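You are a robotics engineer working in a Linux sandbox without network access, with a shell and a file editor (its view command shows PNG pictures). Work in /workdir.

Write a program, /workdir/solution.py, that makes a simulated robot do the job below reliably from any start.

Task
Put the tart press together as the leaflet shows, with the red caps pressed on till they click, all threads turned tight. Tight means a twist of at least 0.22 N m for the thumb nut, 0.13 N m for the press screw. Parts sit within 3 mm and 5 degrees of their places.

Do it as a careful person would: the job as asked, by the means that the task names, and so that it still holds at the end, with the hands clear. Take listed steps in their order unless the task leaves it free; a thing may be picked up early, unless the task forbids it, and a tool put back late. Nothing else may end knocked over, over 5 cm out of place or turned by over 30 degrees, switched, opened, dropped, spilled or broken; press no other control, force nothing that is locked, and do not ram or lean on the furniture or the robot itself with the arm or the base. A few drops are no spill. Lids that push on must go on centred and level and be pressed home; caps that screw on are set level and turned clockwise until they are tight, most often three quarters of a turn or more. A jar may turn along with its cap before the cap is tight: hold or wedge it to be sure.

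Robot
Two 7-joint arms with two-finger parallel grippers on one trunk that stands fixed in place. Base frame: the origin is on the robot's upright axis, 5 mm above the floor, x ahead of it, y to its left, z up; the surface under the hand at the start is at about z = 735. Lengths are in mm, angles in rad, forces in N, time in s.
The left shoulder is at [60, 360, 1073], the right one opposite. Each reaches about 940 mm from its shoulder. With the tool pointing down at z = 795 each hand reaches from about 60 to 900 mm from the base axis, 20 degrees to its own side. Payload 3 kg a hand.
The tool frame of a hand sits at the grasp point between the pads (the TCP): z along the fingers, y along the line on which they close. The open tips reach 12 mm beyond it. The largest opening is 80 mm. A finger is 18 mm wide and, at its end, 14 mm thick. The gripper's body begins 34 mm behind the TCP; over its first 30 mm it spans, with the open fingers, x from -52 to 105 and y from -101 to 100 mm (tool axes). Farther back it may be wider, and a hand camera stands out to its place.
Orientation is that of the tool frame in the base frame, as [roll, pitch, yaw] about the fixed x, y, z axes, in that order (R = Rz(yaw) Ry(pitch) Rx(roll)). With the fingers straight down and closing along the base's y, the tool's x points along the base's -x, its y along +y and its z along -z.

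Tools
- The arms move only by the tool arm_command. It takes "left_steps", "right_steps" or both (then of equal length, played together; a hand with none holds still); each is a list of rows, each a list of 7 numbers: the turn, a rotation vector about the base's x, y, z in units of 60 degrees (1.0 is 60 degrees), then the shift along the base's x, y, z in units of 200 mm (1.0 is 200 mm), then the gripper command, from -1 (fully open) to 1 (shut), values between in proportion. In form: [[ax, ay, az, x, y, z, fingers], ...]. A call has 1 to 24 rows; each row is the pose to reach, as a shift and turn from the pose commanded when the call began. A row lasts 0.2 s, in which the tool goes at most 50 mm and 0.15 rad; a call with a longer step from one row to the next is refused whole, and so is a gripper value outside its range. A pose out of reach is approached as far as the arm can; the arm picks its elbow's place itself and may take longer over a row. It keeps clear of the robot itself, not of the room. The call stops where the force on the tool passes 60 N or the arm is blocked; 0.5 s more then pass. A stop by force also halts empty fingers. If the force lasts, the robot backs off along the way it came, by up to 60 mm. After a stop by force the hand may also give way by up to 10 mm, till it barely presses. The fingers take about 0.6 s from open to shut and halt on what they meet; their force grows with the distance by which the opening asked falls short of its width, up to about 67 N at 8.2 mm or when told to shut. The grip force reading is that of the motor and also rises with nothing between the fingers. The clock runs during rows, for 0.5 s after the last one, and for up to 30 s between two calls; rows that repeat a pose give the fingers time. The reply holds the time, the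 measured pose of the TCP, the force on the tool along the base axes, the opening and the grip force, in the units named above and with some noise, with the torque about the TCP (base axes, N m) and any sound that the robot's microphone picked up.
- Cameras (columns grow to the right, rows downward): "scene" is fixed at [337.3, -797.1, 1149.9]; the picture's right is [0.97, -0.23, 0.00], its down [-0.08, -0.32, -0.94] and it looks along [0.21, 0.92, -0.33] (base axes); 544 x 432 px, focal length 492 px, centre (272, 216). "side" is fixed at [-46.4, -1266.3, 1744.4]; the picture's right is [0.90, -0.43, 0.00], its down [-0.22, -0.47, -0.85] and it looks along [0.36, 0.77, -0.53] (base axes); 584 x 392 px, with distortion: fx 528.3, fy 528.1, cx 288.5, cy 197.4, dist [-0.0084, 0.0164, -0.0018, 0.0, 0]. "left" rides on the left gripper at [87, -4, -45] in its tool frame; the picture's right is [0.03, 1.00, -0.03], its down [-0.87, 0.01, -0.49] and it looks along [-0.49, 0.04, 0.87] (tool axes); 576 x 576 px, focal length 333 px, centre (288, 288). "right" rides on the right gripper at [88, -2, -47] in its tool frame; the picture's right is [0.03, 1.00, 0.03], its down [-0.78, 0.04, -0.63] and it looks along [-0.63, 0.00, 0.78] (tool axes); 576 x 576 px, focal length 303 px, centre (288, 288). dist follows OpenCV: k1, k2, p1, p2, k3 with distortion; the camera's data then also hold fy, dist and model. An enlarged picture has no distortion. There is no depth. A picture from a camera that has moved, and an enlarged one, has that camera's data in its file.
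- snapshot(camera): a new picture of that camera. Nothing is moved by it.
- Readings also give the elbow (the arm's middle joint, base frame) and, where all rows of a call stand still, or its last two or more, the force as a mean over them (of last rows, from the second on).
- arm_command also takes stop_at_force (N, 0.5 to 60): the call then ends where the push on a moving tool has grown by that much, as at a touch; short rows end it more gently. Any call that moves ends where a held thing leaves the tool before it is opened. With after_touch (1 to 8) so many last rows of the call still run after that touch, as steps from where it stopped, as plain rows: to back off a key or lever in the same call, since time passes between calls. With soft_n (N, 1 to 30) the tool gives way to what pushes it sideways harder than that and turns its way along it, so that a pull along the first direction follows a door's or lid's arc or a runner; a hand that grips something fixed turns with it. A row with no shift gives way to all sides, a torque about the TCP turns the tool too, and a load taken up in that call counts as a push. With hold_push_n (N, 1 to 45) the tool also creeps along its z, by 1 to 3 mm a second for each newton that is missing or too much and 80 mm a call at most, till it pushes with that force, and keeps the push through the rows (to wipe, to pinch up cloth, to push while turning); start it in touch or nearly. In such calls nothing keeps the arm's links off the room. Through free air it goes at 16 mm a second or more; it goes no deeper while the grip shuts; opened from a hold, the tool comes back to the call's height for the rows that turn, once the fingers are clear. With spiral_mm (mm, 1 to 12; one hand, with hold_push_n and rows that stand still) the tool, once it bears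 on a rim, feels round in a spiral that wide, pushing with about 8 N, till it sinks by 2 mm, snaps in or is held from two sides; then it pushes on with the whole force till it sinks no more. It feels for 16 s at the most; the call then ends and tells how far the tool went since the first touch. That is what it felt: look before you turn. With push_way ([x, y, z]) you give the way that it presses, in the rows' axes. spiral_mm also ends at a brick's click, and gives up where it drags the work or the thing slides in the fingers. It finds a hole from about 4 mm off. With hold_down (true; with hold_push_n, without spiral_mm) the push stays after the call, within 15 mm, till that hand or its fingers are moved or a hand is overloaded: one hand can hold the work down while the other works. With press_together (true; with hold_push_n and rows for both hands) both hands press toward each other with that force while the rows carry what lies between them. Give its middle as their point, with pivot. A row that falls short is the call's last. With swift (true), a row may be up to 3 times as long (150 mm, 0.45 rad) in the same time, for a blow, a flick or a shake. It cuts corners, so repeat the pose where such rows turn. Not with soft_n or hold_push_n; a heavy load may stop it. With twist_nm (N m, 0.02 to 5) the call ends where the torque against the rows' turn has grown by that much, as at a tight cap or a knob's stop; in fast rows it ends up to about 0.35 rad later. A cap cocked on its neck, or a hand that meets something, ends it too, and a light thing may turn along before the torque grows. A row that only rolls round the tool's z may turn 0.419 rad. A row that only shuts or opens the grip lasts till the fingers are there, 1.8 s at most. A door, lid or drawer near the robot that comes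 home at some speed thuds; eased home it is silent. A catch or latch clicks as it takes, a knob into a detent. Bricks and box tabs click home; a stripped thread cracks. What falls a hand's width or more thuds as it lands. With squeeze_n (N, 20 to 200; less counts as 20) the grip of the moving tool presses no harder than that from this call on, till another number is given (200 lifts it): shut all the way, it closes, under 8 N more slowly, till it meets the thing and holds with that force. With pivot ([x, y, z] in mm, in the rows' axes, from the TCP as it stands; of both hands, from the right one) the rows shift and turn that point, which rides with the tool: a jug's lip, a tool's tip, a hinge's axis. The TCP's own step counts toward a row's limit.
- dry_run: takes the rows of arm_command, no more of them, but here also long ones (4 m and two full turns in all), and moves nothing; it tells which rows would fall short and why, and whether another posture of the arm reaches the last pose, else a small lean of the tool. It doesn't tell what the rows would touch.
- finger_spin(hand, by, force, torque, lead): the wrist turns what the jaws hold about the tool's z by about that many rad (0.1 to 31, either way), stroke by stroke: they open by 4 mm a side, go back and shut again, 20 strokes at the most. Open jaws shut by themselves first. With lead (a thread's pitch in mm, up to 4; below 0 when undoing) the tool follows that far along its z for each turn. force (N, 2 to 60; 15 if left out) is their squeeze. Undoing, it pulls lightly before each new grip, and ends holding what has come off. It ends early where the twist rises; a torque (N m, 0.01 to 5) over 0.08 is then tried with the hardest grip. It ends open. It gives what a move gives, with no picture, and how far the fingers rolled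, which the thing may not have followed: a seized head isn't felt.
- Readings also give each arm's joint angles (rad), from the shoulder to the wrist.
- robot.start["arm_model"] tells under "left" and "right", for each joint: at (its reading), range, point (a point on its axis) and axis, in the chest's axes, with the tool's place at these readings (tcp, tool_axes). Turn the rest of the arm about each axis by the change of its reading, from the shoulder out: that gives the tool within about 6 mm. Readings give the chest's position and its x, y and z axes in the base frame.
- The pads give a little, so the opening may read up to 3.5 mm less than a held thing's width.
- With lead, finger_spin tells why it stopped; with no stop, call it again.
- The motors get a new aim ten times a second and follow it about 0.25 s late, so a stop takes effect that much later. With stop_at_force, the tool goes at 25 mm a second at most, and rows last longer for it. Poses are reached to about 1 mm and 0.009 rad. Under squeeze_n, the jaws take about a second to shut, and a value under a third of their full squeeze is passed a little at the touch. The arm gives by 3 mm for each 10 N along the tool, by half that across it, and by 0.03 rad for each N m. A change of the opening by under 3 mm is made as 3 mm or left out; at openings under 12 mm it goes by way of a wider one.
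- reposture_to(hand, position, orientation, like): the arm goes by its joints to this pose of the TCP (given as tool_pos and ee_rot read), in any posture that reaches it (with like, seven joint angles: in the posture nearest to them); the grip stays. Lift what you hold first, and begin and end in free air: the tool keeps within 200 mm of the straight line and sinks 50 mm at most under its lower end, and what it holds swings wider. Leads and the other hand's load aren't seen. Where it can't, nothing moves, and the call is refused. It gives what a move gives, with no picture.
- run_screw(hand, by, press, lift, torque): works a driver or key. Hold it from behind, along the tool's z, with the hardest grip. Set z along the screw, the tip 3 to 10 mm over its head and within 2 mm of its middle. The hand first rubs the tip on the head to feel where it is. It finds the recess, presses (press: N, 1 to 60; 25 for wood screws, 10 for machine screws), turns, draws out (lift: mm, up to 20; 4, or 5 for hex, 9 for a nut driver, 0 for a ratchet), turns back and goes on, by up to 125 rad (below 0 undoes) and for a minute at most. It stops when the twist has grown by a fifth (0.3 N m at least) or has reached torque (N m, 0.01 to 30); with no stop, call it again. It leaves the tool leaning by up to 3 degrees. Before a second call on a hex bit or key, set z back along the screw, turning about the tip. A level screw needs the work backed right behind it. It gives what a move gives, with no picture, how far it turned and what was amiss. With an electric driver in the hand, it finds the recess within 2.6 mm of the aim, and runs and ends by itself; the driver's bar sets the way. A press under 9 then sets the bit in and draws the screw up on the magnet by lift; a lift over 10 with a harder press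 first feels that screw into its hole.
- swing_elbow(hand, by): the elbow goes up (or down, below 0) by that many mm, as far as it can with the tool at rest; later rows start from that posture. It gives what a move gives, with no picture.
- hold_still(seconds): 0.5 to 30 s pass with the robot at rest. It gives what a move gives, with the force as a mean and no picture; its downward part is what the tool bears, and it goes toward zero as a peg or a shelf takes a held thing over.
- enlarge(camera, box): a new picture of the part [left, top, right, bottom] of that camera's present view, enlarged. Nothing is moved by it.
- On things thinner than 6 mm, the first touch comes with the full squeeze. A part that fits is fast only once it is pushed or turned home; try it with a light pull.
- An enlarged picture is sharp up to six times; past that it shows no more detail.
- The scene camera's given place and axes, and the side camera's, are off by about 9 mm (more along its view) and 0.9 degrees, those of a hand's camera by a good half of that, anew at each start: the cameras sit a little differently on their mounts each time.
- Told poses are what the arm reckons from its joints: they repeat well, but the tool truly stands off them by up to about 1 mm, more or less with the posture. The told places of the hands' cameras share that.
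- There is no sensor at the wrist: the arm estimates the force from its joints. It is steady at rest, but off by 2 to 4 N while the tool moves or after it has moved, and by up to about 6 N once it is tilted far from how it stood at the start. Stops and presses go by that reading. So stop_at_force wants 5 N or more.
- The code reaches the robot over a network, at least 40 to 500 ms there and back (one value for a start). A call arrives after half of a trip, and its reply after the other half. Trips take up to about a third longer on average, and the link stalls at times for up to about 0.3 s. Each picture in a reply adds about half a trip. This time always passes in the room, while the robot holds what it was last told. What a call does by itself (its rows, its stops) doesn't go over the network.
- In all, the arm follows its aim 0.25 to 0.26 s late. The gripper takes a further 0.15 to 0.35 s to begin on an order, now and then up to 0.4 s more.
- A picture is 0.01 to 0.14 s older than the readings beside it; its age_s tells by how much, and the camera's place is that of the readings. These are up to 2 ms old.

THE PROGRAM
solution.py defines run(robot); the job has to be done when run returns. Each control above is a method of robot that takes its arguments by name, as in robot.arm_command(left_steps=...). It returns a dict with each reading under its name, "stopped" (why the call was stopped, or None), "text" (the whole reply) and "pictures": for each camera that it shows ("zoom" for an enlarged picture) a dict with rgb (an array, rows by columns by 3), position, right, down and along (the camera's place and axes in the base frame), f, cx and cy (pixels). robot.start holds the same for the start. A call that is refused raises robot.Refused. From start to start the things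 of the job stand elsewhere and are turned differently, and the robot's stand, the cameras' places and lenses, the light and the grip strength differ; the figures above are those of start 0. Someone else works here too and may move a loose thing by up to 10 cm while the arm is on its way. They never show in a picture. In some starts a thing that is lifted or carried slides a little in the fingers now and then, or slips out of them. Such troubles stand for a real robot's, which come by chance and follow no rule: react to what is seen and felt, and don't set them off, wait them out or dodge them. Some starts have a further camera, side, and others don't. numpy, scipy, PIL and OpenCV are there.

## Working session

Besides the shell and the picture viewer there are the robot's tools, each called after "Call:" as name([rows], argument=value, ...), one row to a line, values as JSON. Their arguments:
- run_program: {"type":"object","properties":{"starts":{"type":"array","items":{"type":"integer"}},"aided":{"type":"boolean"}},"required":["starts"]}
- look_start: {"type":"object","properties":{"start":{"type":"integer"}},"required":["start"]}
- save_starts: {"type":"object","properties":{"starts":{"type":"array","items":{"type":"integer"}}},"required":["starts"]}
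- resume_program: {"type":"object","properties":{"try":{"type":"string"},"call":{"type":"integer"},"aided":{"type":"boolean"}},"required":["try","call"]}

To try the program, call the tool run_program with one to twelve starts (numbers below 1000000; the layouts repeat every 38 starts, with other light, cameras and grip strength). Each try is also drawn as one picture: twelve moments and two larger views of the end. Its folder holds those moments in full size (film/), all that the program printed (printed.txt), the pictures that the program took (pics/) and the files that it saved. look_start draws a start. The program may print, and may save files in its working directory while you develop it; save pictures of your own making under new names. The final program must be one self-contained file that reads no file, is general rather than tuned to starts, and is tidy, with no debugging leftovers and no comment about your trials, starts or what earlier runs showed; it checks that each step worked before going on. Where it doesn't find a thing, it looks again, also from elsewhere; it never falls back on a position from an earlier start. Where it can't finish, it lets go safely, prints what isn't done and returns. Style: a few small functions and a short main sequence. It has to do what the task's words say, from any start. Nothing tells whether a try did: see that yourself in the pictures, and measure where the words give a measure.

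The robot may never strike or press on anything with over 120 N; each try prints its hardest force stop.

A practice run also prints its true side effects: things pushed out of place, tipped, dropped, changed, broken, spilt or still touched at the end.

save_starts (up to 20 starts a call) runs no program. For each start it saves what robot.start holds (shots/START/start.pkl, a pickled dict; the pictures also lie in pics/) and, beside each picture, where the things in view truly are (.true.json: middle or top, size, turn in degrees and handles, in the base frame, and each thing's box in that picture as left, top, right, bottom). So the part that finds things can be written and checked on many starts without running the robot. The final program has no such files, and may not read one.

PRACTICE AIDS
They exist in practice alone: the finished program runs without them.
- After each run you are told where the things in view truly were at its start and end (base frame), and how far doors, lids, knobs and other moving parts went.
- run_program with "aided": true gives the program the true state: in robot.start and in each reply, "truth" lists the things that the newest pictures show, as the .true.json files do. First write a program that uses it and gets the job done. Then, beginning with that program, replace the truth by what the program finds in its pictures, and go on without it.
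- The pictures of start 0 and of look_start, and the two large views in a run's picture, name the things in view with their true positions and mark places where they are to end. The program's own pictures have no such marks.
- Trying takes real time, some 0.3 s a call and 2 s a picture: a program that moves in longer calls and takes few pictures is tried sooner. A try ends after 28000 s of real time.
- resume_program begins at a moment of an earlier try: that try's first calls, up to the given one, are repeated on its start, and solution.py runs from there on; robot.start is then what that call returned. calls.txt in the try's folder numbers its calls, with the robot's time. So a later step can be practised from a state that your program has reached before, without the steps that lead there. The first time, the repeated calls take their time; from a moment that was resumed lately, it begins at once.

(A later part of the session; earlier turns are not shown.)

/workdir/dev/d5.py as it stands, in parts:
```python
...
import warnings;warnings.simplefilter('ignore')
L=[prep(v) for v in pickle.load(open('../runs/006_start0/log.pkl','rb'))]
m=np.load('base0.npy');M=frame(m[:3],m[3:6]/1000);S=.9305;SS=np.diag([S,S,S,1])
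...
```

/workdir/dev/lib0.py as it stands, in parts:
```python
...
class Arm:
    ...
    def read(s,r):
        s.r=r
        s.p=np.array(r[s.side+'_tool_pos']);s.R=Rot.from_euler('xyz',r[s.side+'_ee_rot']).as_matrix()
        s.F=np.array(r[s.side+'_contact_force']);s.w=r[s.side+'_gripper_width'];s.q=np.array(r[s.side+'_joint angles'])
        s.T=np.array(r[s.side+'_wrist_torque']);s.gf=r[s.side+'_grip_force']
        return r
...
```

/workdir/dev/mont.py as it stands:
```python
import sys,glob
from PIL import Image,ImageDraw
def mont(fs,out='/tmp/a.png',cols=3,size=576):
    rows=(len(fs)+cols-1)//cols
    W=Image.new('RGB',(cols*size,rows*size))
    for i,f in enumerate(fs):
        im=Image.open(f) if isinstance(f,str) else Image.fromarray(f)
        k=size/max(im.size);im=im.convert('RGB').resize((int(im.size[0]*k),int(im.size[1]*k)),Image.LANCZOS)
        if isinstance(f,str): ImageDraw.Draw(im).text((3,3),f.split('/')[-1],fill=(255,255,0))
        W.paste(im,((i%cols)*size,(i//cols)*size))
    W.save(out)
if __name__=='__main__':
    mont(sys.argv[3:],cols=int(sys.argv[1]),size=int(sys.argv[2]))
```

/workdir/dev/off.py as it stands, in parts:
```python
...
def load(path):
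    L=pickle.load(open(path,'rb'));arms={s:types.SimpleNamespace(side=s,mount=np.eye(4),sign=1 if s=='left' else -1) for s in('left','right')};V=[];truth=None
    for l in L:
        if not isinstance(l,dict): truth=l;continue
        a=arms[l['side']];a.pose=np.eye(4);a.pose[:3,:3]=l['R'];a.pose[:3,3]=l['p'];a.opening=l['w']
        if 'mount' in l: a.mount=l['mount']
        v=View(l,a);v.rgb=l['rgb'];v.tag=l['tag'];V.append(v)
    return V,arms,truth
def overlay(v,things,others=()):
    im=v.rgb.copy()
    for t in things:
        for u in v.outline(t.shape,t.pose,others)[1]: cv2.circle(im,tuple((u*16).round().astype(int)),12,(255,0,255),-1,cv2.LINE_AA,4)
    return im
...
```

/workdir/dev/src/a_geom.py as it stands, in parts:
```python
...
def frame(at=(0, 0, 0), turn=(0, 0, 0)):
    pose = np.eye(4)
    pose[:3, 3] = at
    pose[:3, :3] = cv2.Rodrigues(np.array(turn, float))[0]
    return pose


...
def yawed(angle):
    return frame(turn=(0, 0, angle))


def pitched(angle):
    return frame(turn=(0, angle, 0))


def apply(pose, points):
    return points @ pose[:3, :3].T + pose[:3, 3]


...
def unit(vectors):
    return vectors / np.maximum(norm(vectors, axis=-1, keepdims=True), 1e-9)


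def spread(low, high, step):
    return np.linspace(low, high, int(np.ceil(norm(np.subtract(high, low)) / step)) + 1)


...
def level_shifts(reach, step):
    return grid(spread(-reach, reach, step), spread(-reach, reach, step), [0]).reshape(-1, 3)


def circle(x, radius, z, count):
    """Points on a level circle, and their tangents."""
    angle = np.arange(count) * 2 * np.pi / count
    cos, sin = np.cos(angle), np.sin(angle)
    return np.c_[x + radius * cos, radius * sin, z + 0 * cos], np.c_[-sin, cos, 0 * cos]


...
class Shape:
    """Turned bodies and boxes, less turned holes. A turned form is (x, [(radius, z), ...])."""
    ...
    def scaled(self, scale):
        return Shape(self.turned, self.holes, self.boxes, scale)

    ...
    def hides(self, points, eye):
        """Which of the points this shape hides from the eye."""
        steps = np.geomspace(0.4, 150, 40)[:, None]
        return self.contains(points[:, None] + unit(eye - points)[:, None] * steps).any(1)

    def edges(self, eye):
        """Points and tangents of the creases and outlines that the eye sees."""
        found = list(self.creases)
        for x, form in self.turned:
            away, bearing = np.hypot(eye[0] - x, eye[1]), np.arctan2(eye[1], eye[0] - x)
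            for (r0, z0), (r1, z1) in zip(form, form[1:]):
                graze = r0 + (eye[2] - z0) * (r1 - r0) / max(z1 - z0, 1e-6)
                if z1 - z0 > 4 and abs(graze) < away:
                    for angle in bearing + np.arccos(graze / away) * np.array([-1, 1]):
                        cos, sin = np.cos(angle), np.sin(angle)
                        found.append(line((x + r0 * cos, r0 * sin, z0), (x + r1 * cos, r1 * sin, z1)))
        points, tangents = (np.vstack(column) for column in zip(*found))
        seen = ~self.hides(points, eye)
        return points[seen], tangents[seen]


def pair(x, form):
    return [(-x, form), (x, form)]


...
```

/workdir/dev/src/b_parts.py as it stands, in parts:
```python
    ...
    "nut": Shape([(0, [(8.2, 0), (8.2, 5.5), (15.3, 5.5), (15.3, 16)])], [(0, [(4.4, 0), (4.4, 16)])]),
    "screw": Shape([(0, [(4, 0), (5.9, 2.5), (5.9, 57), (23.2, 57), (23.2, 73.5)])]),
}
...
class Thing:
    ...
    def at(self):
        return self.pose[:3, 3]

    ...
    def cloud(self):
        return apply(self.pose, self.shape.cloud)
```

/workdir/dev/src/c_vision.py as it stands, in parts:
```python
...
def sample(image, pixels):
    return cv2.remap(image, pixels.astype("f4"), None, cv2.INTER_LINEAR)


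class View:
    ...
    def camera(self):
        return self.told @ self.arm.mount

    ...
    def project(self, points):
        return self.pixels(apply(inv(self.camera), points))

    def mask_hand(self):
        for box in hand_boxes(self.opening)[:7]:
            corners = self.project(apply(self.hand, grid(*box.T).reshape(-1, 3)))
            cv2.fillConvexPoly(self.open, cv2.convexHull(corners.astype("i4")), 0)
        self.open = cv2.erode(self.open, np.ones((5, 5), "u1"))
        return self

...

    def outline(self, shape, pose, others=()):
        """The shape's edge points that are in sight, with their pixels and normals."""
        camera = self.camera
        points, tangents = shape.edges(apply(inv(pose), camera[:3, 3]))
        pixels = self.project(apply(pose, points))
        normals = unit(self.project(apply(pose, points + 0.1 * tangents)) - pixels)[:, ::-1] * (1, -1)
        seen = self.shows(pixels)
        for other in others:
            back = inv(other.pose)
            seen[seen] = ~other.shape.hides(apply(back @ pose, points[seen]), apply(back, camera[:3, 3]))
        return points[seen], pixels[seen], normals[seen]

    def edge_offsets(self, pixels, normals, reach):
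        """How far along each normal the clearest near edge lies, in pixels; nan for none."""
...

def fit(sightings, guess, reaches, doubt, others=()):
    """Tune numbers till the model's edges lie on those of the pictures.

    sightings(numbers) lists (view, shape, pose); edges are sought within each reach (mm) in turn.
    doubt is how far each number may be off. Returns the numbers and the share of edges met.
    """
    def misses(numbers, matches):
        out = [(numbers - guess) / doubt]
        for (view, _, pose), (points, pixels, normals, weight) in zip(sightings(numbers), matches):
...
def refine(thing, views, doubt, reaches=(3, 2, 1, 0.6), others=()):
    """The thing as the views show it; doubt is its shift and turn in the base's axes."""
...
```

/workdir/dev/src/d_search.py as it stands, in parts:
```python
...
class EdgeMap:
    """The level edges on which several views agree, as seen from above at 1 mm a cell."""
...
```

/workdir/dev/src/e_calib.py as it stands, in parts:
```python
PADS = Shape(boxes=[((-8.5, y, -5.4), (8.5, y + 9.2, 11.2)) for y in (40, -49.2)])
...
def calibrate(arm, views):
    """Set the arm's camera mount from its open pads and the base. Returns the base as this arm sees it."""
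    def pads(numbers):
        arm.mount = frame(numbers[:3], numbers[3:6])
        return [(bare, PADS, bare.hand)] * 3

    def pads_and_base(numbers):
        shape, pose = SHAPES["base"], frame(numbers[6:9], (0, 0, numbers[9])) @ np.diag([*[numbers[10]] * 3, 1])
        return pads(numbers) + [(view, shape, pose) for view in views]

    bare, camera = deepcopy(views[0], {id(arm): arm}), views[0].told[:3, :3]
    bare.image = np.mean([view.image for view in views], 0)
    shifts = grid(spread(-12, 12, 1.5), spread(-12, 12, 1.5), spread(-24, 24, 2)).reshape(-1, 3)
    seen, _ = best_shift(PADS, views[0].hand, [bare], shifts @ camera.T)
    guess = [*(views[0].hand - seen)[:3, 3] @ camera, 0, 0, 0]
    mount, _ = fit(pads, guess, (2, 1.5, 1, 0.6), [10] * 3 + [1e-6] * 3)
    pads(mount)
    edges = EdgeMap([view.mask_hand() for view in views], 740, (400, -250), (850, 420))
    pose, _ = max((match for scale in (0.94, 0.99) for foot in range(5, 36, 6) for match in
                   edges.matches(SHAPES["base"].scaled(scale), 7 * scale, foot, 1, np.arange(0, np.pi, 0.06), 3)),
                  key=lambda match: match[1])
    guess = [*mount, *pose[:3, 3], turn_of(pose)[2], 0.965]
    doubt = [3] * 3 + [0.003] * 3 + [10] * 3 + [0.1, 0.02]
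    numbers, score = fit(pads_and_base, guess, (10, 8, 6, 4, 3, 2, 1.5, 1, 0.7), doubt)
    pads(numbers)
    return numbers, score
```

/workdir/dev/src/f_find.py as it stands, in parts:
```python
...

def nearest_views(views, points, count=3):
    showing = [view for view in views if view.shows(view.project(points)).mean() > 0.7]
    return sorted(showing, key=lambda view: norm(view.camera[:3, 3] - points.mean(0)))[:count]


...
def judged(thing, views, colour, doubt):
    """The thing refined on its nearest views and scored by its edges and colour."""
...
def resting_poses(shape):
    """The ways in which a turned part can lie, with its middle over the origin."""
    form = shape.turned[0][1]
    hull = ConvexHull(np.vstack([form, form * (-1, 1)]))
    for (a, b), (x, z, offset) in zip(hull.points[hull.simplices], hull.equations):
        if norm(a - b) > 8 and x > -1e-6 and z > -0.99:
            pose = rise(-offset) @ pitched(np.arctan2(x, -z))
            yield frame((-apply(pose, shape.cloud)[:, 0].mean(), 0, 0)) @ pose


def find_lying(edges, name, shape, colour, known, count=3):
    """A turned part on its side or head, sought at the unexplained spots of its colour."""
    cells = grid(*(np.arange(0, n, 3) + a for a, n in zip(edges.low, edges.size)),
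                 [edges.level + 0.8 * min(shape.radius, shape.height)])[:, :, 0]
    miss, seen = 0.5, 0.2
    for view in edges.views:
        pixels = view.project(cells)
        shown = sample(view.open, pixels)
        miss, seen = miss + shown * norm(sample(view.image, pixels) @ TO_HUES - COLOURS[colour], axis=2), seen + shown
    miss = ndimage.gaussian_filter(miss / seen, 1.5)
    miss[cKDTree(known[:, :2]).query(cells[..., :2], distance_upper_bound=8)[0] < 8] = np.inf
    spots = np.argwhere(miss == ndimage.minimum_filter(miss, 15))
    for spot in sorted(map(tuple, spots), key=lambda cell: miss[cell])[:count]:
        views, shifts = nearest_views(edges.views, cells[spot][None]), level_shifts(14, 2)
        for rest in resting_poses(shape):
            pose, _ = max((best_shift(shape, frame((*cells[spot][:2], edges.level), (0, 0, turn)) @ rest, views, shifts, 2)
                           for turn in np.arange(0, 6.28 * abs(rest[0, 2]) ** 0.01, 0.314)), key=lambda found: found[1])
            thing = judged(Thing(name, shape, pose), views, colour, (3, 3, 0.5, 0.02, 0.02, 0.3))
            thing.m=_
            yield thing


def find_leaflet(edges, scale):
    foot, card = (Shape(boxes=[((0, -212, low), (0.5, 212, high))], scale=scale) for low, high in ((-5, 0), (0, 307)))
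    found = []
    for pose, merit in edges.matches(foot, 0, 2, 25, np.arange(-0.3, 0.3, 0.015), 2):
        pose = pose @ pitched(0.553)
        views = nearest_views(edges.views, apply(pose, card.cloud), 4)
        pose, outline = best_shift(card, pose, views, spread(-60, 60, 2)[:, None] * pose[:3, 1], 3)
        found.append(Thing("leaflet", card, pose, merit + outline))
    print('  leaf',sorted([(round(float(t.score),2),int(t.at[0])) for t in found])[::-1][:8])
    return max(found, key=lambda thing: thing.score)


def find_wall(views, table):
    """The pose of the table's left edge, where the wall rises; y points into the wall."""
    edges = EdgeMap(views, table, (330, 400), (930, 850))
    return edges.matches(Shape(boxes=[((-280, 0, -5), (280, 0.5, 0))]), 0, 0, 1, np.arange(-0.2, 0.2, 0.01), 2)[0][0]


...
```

View /tmp/a.png

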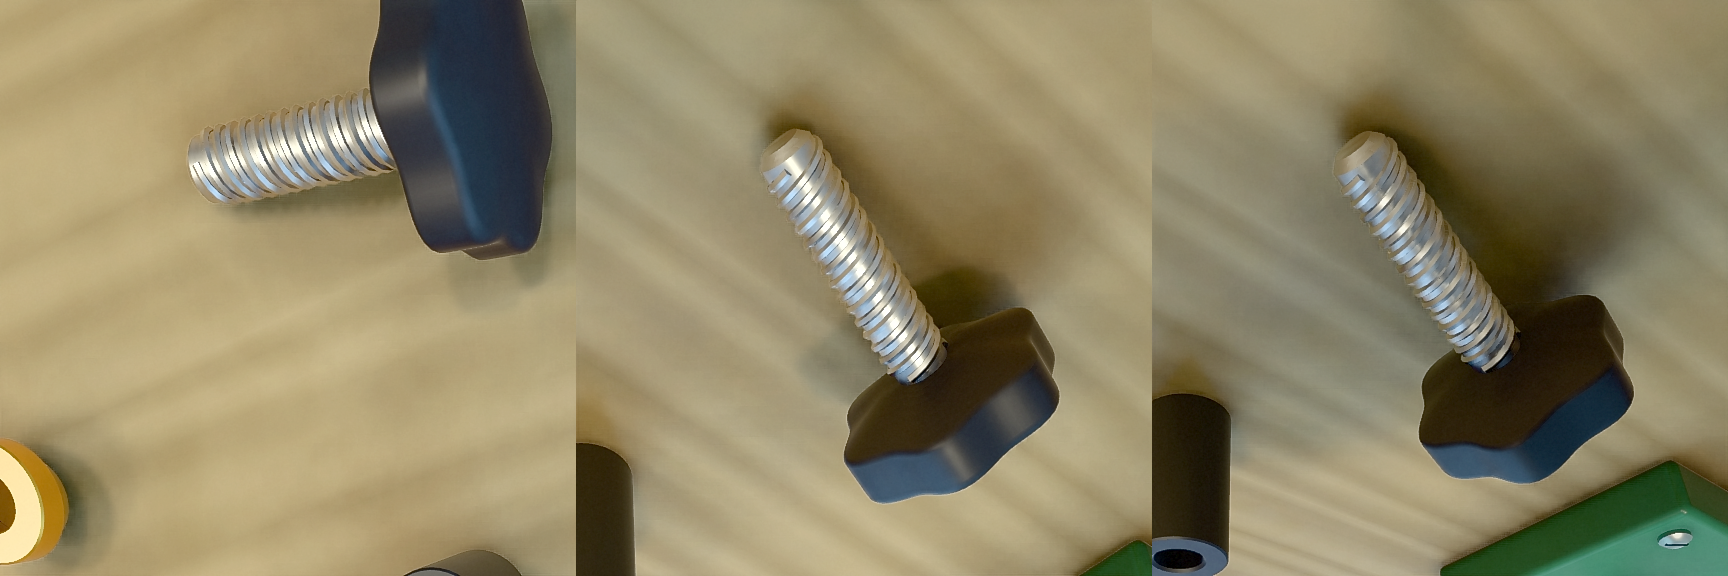

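```bash
cd /workdir && python3 - <<'E'
p='/workdir/dev/src/a_geom.py';s=open(p).read()
s=s.replace('''def pair(x, form):''','''class Knobbed(Shape):
    """A turned shape whose wide part has six lobes."""

    @staticmethod
    def lobed(points, power=1):
        wide = np.hypot(points[..., 0], points[..., 1]) > 12
        swell = (1 - LOBE * wide * np.cos(6 * np.arctan2(points[..., 1], points[..., 0]))) ** power
        return points * np.stack([swell, swell, swell ** 0], -1)

    def contains(self, points):
        return super().contains(self.lobed(points, -1))

    def lines(self, eye):
        points, tangents = super().lines(eye)
        return self.lobed(points), unit(self.lobed(points + 0.01 * tangents) - self.lobed(points))


LOBE=0.07
def pair(x, form):''')
s=s.replace("return Shape(self.turned,","return type(self)(self.turned,")
s=s.replace('''    def edges(self, eye):
        """Points and tangents of the creases and outlines that the eye sees."""
''','''    def lines(self, eye):
        """Points and tangents of the creases, and of the outlines as seen from the eye."""
''')
s=s.replace('''        points, tangents = (np.vstack(column) for column in zip(*found))
        seen = ~self.hides(points, eye)
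        return points[seen], tangents[seen]
''','''        return [np.vstack(column) for column in zip(*found)]
''')
open(p,'w').write(s)
p='/workdir/dev/src/c_vision.py';s=open(p).read()
s=s.replace('''        camera = self.camera
        points, tangents = shape.edges(apply(inv(pose), camera[:3, 3]))
''','''        eye = self.camera[:3, 3]
        points, tangents = shape.lines(apply(inv(pose), eye))
''').replace("for other in others:\n            back","for other in [Thing(\"\", shape, pose), *others]:\n            back").replace("apply(back, camera[:3, 3]))","apply(back, eye))")
open(p,'w').write(s)
E
cat > /tmp/t2.py <<'E'
exec(open('/workdir/dev/off.py').read())
V,arms,truth=load('runs/006_start0/log.pkl')
arms['right'].mount=frame((-4.74,3.62,3.04),np.array((1.16,1.15,-4.83))/1000)
s=.9305;vs=[V[i].mask_hand() for i in (47,49,51)];zs=[V[i] for i in (48,50,52)]
E=EdgeMap(vs,734.6,(470,-300),(590,-150))
t=max(find_lying(E,'screw',SHAPES['screw'].scaled(s),'dark',np.zeros((1,3)),1),key=lambda t:t.m)
def S(n):
    global LOBE
    LOBE=n[0]
    return Knobbed([(0,[(3.8,0),(n[1],2.5),(n[1],n[2]),(n[4],n[2]),(n[4],n[3])])],scale=s)
n=np.array([.07,5.9,57,73.5,23.2])
def cost(n,t):
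    t=refine(Thing('s',S(n),t.pose),zs,(3,3,3,.1,.1,.1),(2,1,.7));c=[]
    for v in zs:
        P,u,N=v.outline(t.shape,t.pose);k=norm(v.camera[:3,3]-t.at)/v.f;o=v.edge_offsets(u,N,2/k)*k
        c+=list(np.minimum(np.nan_to_num(abs(o),nan=1),1))
    return np.mean(c),t
c,t=cost(n,t)
for step in (1,1,1,.5,.5,.25):
    for i,d in enumerate((.01,.3,1,1,.7)):
        for sg in (1,-1):
            m=n.copy();m[i]+=sg*d*step;c2,t2=cost(m,t)
            if c2<c: c,t,n=c2,t2,m
print(n,n[0],c,t.score,t.pose);S(n)
mont([overlay(v,[t]) for v in zs])
E
python3 /tmp/t2.py
```

```text
[ 0.1  5.6 56.5 73.5 21.8] 0.095 0.6377568492039067 0.5970695970695971 [[   0.05   -0.94    0.34  524.87]
 [   0.02    0.34    0.94 -248.29]
 [  -1.     -0.04    0.04  755.7 ]
 [   0.      0.      0.      1.  ]]
```

View /tmp/a.png

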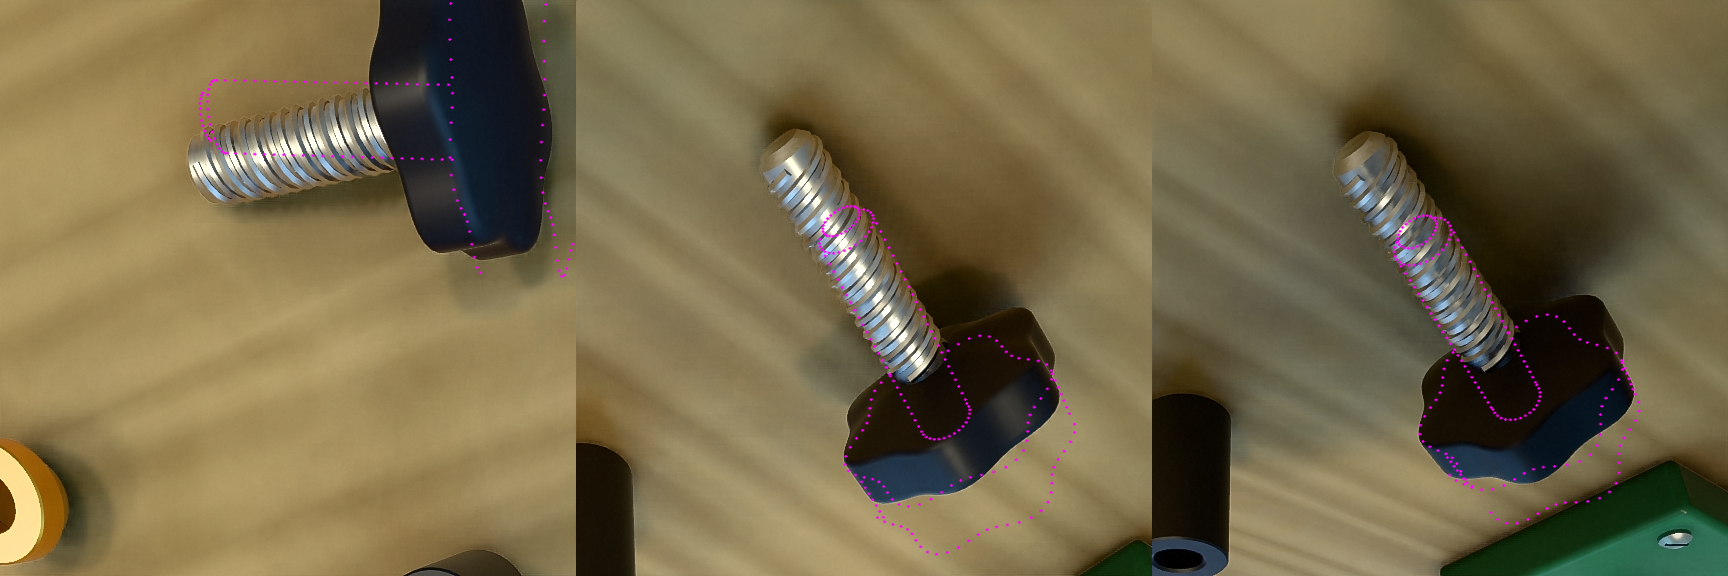

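```bash
cd /workdir && python3 - <<'E'
p='/workdir/dev/src/c_vision.py';s=open(p).read()
i=s.index("def fit(sightings")
s=s[:i].rstrip()+'''

    def agreement(self, pixels, across):
        """Near 1 where the picture changes along these steps and not at right angles to them."""
        def change(step):
            return cv2.transform((sample(self.image, pixels + step) - sample(self.image, pixels - step)) ** 2, np.ones((1, 3)))

        wanted, unwanted = change(across), change(across[:, ::-1] * (1, -1))
        return (wanted - unwanted) / (wanted + unwanted + 0.03) * sample(self.open, pixels)


def fit(sightings, guess, reaches, doubt, others=()):
    """Tune numbers till the model's edges lie on those of the pictures.

    sightings(numbers) lists (view, shape, pose); edges are sought within each reach (mm) in turn.
    doubt is how far each number may be off; others are things that may hide edges.
    """
    def misses(numbers, matches):
        out = [(numbers - guess) / doubt]
        for (view, _, pose), (points, pixels, normals, weight) in zip(sightings(numbers), matches):
            out.append(((view.project(apply(pose, points)) - pixels) * normals).sum(1) * weight)
        return np.concatenate(out)

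    numbers = guess = np.array(guess, float)
    for reach in reaches:
        matches = []
        for view, shape, pose in sightings(numbers):
            points, pixels, normals = view.outline(shape, pose, others)
            offsets, size = np.zeros(0), 1
            if len(points):
                size = view.pixel_size(apply(pose, points))
                offsets = view.edge_offsets(pixels, normals, max(reach / size, 1.5))
            good = np.isfinite(offsets)
            matches.append((points[good], (pixels + normals * offsets[:, None])[good], normals[good], min(size, 0.4)))
        miss = misses(numbers, matches)
        slopes = np.array([misses(numbers + step, matches) - miss for step in np.eye(len(guess)) * 1e-4]).T / 1e-4
        change = np.zeros(len(guess))
        for _ in range(12):
            weight = 1 / (1 + (4 * (miss + slopes @ change) / reach) ** 2)
            weight[:len(guess)] = 1
            change = -np.linalg.solve(slopes.T * weight @ slopes, slopes.T * weight @ miss)
        numbers = numbers + change
    return numbers


def best_shift(thing, views, shifts, blur=1.0, others=()):
    """The thing, moved by that one of the shifts which lays it on the most edges, and scored."""
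    merit, count = np.zeros(len(shifts)), 0
    for view in views:
        points, _, normals = view.outline(thing.shape, thing.pose, others)
        if len(points):
            points = apply(thing.pose, points)
            across = normals * max(blur / view.pixel_size(points), 1)
            merit += view.agreement(view.project(points + shifts[:, None]), across).sum(1)
            count += len(points)
    return Thing(thing.name, thing.shape, frame(shifts[merit.argmax()]) @ thing.pose, merit.max() / max(count, 30))


def refine(thing, views, doubt, reaches=(3, 2, 1, 0.6), others=()):
    """The thing as the views show it, scored; doubt is its shift and turn in the base's axes."""
    middle = frame(thing.cloud.mean(0))

    def moved(numbers):
        return middle @ frame(numbers[:3], numbers[3:]) @ inv(middle) @ thing.pose

    numbers = fit(lambda numbers: [(view, thing.shape, moved(numbers)) for view in views],
                  np.zeros(6), reaches, np.maximum(doubt, 1e-6), others)
    return best_shift(thing.put(moved(numbers)), views, np.zeros((1, 3)), 0.7, others)


'''
s=s.replace('''    def mask_hand(self):''','''    def pixel_size(self, points):
        return np.median(apply(inv(self.camera), points)[:, 2]) / self.f

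    def mask_hand(self):''')
open(p,'w').write(s)
p='/workdir/dev/src/b_parts.py';s=open(p).read()
s=s.replace('''        return apply(self.pose, self.shape.cloud)
''','''        return apply(self.pose, self.shape.cloud)

    def put(self, pose):
        return Thing(self.name, self.shape, pose)
''').replace('"screw": Shape([(0, [(4, 0), (5.9, 2.5), (5.9, 57), (23.2, 57), (23.2, 73.5)])])','"screw": Knobbed([(0, [(4, 0), (5.9, 2.5), (5.9, 57), (22, 57), (22, 73.5)])])')
open(p,'w').write(s)
p='/workdir/dev/src/e_calib.py';s=open(p).read()
s=s.replace("seen, _ = best_shift(PADS, views[0].hand, [bare], shifts @ camera.T)",'seen = best_shift(Thing("pads", PADS, bare.hand), [bare], shifts @ camera.T).pose').replace("mount, _ = fit","mount = fit").replace("numbers, score = fit","numbers = fit").replace("return numbers, score","return numbers")
open(p,'w').write(s)
p='/workdir/dev/src/f_find.py';s=open(p).read()
s=s.replace('''        if norm(a - b) > 8 and x > -1e-6 and z > -0.99:''','''        if (a - middle) @ (b - a) < 0 < (b - middle) @ (b - a) and x > -1e-6 and z > -0.99:''').replace('''    form = shape.turned[0][1]
''','''    form, middle = shape.turned[0][1], (0, shape.cloud[:, 2].mean())
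''')
a=s.index("            pose, _ = max((best_shift(shape");b=s.index("def find_leaflet")
s=s[:a]+'''            poses = [frame((*cells[spot][:2], edges.level), (0, 0, turn)) @ rest
                     for turn in np.arange(0, 6.28 if rest[2, 2] > -0.99 else 0.1, 0.262)]
            thing = best(best_shift(Thing(name, shape, pose), views, shifts, 2.5) for pose in poses)
            yield judged(thing, views, colour, (3, 3, 0.5, 0.02, 0.02, 0.3))


'''+s[b:]
s=s.replace("level_shifts(14, 2)","level_shifts(20, 2.5)")
s=s.replace('''def nearest_views(''','''def best(things):
    return max(things, key=lambda thing: thing.score)


def nearest_views(''')
a=s.index("        pose, outline = best_shift(card");b=s.index("def find_wall")
s=s[:a]+'''        found.append(best_shift(Thing("leaflet", card, pose), views, spread(-60, 60, 2)[:, None] * pose[:3, 1], 3))
        found[-1].score += merit
    print('  leaf',sorted([(round(float(t.score),2),int(t.at[0])) for t in found])[::-1][:8])
    return best(found)


'''+s[b:]
open(p,'w').write(s)
E
sed -i 's/key=lambda t:t.m)/key=lambda t:t.score)/' /tmp/t2.py; python3 /tmp/t2.py
```

```text
[ 0.07  5.6  56.   74.25 23.2 ] 0.065 0.728797900165686 0.16611682702295527 [[  -0.06    1.     -0.04  537.32]
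 [  -0.2    -0.05   -0.98 -137.34]
 [  -0.98   -0.05    0.2   747.35]
 [   0.      0.      0.      1.  ]]
```

View /tmp/a.png

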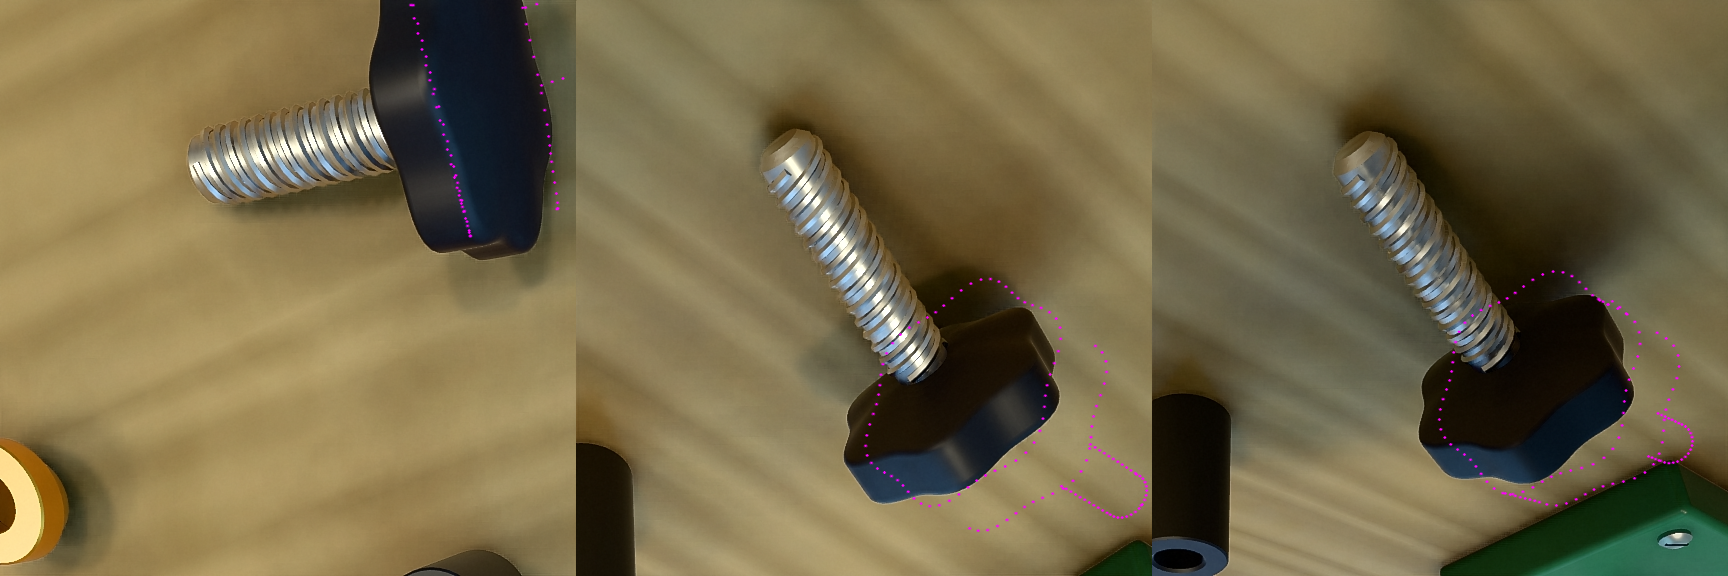

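```bash
cd /workdir && python3 - <<'E'
p='/workdir/dev/src/a_geom.py';s=open(p).read()
s=s.replace('''class Knobbed(Shape):
    """A turned shape whose wide part has six lobes."""
''','''class Screw(Shape):
    """A turned shape with a threaded shaft and a knob of six lobes."""
''')
s=s.replace('''    def lines(self, eye):
        points, tangents = super().lines(eye)
''','''    def lines(self, eye, grain):
        (radius, low), (_, high) = self.turned[0][1][1:3]
        thread = [circle(0, radius * 0.7, z, 5) for z in spread(low, high, 1.3) if grain]
        points, tangents = (np.vstack(column) for column in zip(super().lines(eye, grain), *thread))
''').replace("radius * 0.7","radius")
s=s.replace('''    def lines(self, eye):
        """Points and tangents of the creases, and of the outlines as seen from the eye."""''','''    def lines(self, eye, grain):
        """Points and tangents of the creases and outlines; grain adds those of no fixed place."""''')
open(p,'w').write(s)
p='/workdir/dev/src/c_vision.py';s=open(p).read()
s=s.replace("def outline(self, shape, pose, others=()):","def outline(self, shape, pose, others=(), grain=False):").replace("shape.lines(apply(inv(pose), eye))","shape.lines(apply(inv(pose), eye), grain)").replace("view.outline(thing.shape, thing.pose, others)","view.outline(thing.shape, thing.pose, others, grain=True)")
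open(p,'w').write(s)
E
sed -i 's/Knobbed/Screw/' dev/src/b_parts.py /tmp/t2.py;  python3 /tmp/t2.py
```

```text
[ 0.07  5.6  56.   74.25 23.2 ] 0.065 0.728797900165686 0.12221377654509111 [[  -0.06    1.     -0.04  537.32]
 [  -0.2    -0.05   -0.98 -137.34]
 [  -0.98   -0.05    0.2   747.35]
 [   0.      0.      0.      1.  ]]
```

View /tmp/a.png

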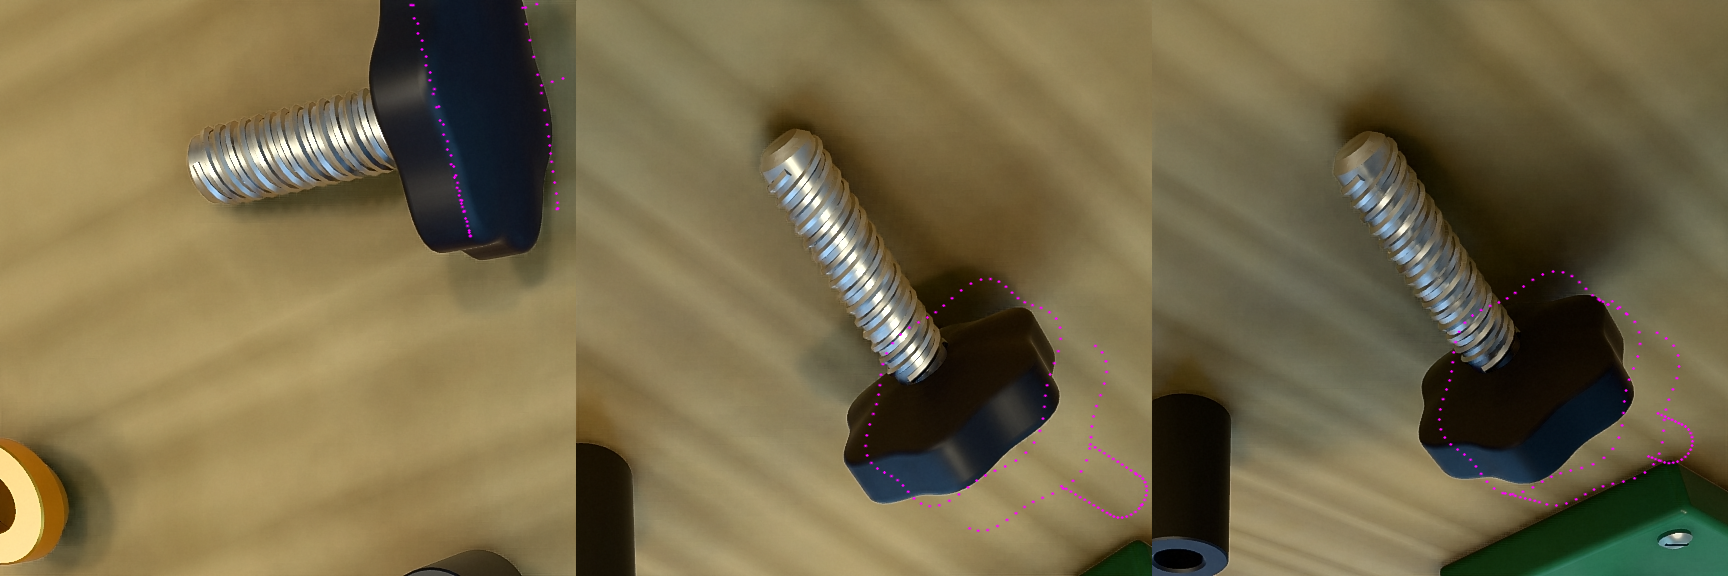

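```bash
cd /workdir && cat > /tmp/t3.py <<'E'
exec(open('/workdir/dev/off.py').read())
V,arms,truth=load('runs/006_start0/log.pkl')
arms['right'].mount=frame((-4.74,3.62,3.04),np.array((1.16,1.15,-4.83))/1000)
s=.9305;vs=[V[i].mask_hand() for i in (47,49,51)];zs=[V[i] for i in (48,50,52)]
sh=SHAPES['screw'].scaled(s)
for rest in resting_poses(sh):
    print(rest)
    if rest[2,2]>0:
        ts=[best_shift(Thing('s',sh,frame((540,-200,734.6),(0,0,a))@rest),vs,level_shifts(30,2.5),2.5) for a in np.arange(0,6.28,.262)]
        print([(round(float(t.score),2),*t.cloud.mean(0)[:2].round().tolist()) for t in ts])
t=best(ts)
mont([overlay(v,[t]) for v in vs+zs],size=400)
E
python3 /tmp/t3.py
```

```text
[[  0.28   0.     0.96 -47.97]
 [  0.     1.     0.     0.  ]
 [ -0.96   0.     0.28   4.61]
 [  0.     0.     0.     1.  ]]
[(0.14, 535.0, -230.0), (0.15, 567.0, -197.0), (0.15, 567.0, -190.0), (0.09, 560.0, -170.0), (0.07, 540.0, -173.0), (0.26, 542.0, -210.0), (0.15, 540.0, -210.0), (0.08, 540.0, -213.0), (0.07, 535.0, -180.0), (0.04, 533.0, -180.0), (0.07, 522.0, -177.0), (0.12, 523.0, -185.0), (0.13, 520.0, -178.0), (0.17, 517.0, -185.0), (0.17, 528.0, -217.0), (0.21, 525.0, -225.0), (0.13, 520.0, -228.0), (0.13, 537.0, -185.0), (0.22, 535.0, -185.0), (0.12, 540.0, -170.0), (0.14, 553.0, -225.0), (0.12, 557.0, -220.0), (0.14, 515.0, -220.0), (0.17, 535.0, -227.0)]
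[[-1.    0.   -0.    0.  ]
 [ 0.    1.    0.    0.  ]
 [ 0.    0.   -1.   68.39]
 [ 0.    0.    0.    1.  ]]
```

View /tmp/a.png

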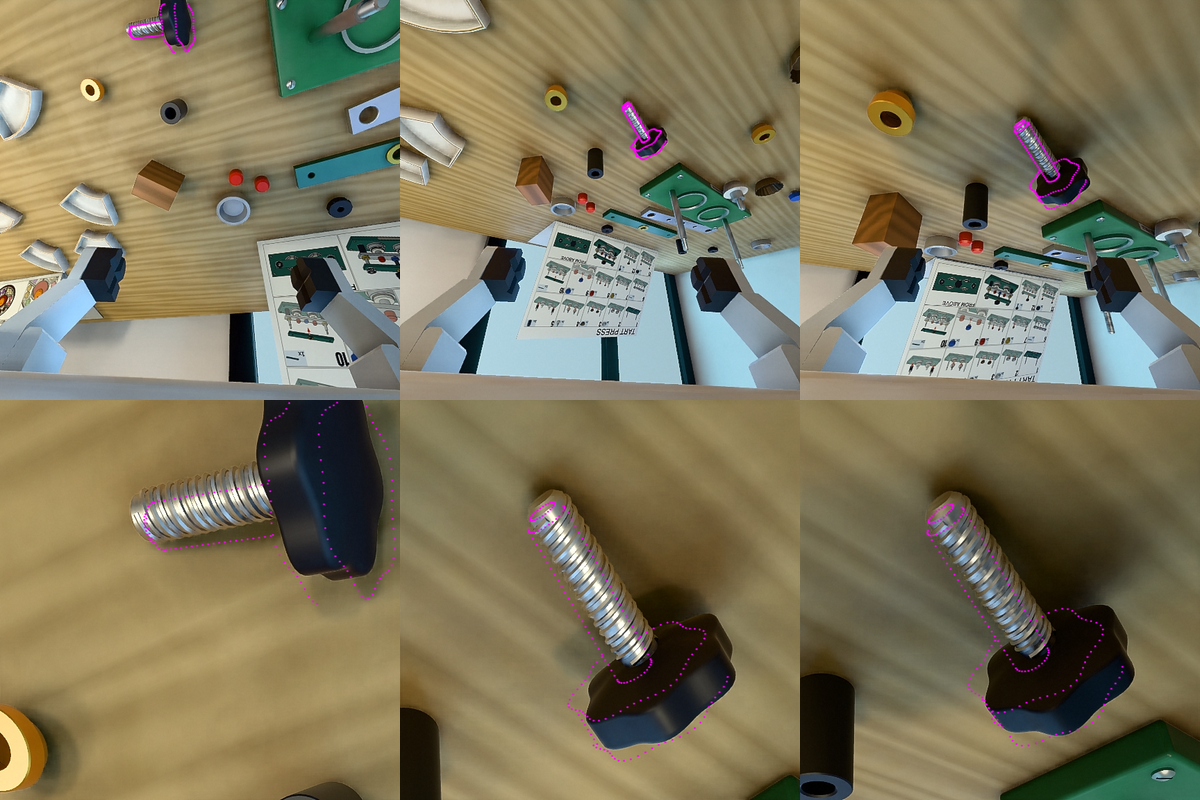

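```bash
cd /workdir && cat >> /tmp/t3.py <<'E'
def S(n):
    global LOBE
    LOBE=n[0]
    return Screw([(0,[(3.8,0),(n[1],2.5),(n[1],n[2]),(n[4],n[2]),(n[4],n[3])])],scale=s)
n=np.array([.07,5.9,57,73.5,22.2])
t=refine(t,vs+zs,(3,3,3,.1,.1,.1),(6,6,5,4,3,3,2))
def cost(n,t):
    t=refine(Thing('s',S(n),t.pose),zs,(3,3,3,.1,.1,.1),(2,1,.7));c=[]
    for v in zs:
        P,u,N=v.outline(t.shape,t.pose);k=norm(v.camera[:3,3]-t.at)/v.f;o=v.edge_offsets(u,N,2/k)*k
        c+=list(np.minimum(np.nan_to_num(abs(o),nan=1),1))
    return np.mean(c),t
c,t=cost(n,t)
for step in (1,1,1,.5,.5,.25):
    for i,d in enumerate((.01,.3,1,1,.7)):
        for sg in (1,-1):
            m=n.copy();m[i]+=sg*d*step;c2,t2=cost(m,t)
            if c2<c: c,t,n=c2,t2,m
print(n,n[0],c,t.score,t.pose);S(n)
mont([overlay(v,[t]) for v in zs])
E
python3 /tmp/t3.py | tail -4
```

```text
[ 0.07  5.83 59.   73.5  22.2 ] 0.07 0.46368431560425116 0.21427817911828667 [[  -0.4    -0.89    0.2   527.92]
 [   0.38    0.03    0.92 -257.17]
 [  -0.83    0.45    0.33  736.83]
 [   0.      0.      0.      1.  ]]
```

View /tmp/a.png

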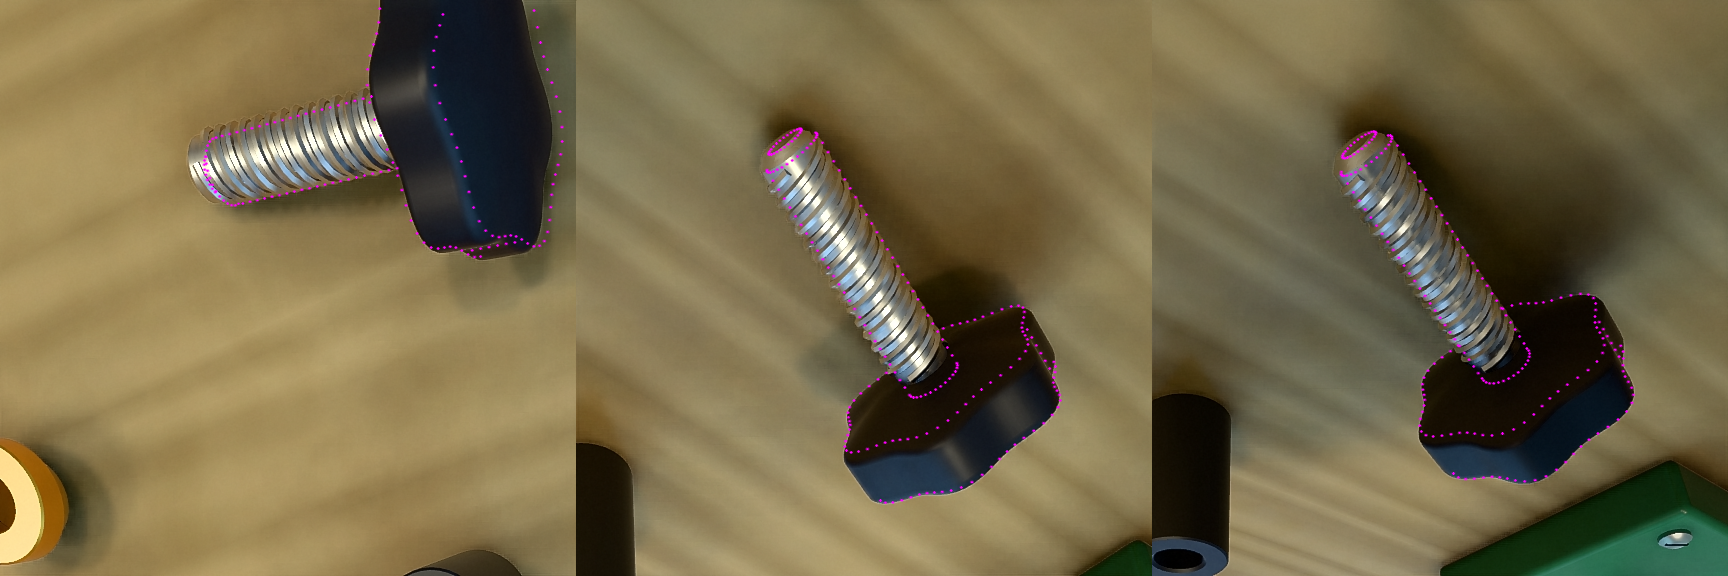

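```bash
cd /workdir && cat > /tmp/t3.py <<'E'
exec(open('/workdir/dev/off.py').read())
V,arms,truth=load('runs/006_start0/log.pkl')
arms['right'].mount=frame((-4.74,3.62,3.04),np.array((1.16,1.15,-4.83))/1000)
s=.9305;vs=[V[i].mask_hand() for i in (47,49,51)];zs=[V[i] for i in (48,50,52)]
def S(n):
    global LOBE
    LOBE=n[0]
    return Screw([(0,[(4,0),(n[1],2.5),(n[1],n[2]),(n[4],n[2]),(n[4],n[3])])],scale=s)
n=np.array([.07,5.9,59.5,73.5,22.2])
t=Thing('s',S(n),frame((527,-257.8,739.3),(0,0,1.35))@pitched(np.radians(75))@yawed(.5))
t=refine(t,zs,(3,3,.1,.01,.1,.1),(3,3,2,2))
def cost(n,t):
    t=refine(Thing('s',S(n),t.pose),zs,(3,3,3,.1,.1,.1),(2,1,.7));c=[]
    for v in zs:
        P,u,N=v.outline(t.shape,t.pose);k=norm(v.camera[:3,3]-t.at)/v.f;o=v.edge_offsets(u,N,2/k)*k
        c+=list(np.minimum(np.nan_to_num(abs(o),nan=1),1))
    return np.mean(c),t
c,t=cost(n,t)
for step in (1,1,1,.5,.5,.25):
    for i,d in enumerate((.01,.3,1,1,.7)):
        for sg in (1,-1):
            m=n.copy();m[i]+=sg*d*step;c2,t2=cost(m,t)
            if c2<c: c,t,n=c2,t2,m
print(n,n[0],c,t.score,t.pose);S(n)
mont([overlay(v,[t]) for v in zs])
E
python3 /tmp/t3.py | tail -4
```

```text
[ 0.09  5.9  59.5  71.5  22.9 ] 0.085 0.38901772543478486 0.3108188675619571 [[  -0.43   -0.87    0.22  526.75]
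 [   0.35    0.06    0.94 -257.66]
 [  -0.83    0.48    0.28  740.84]
 [   0.      0.      0.      1.  ]]
```

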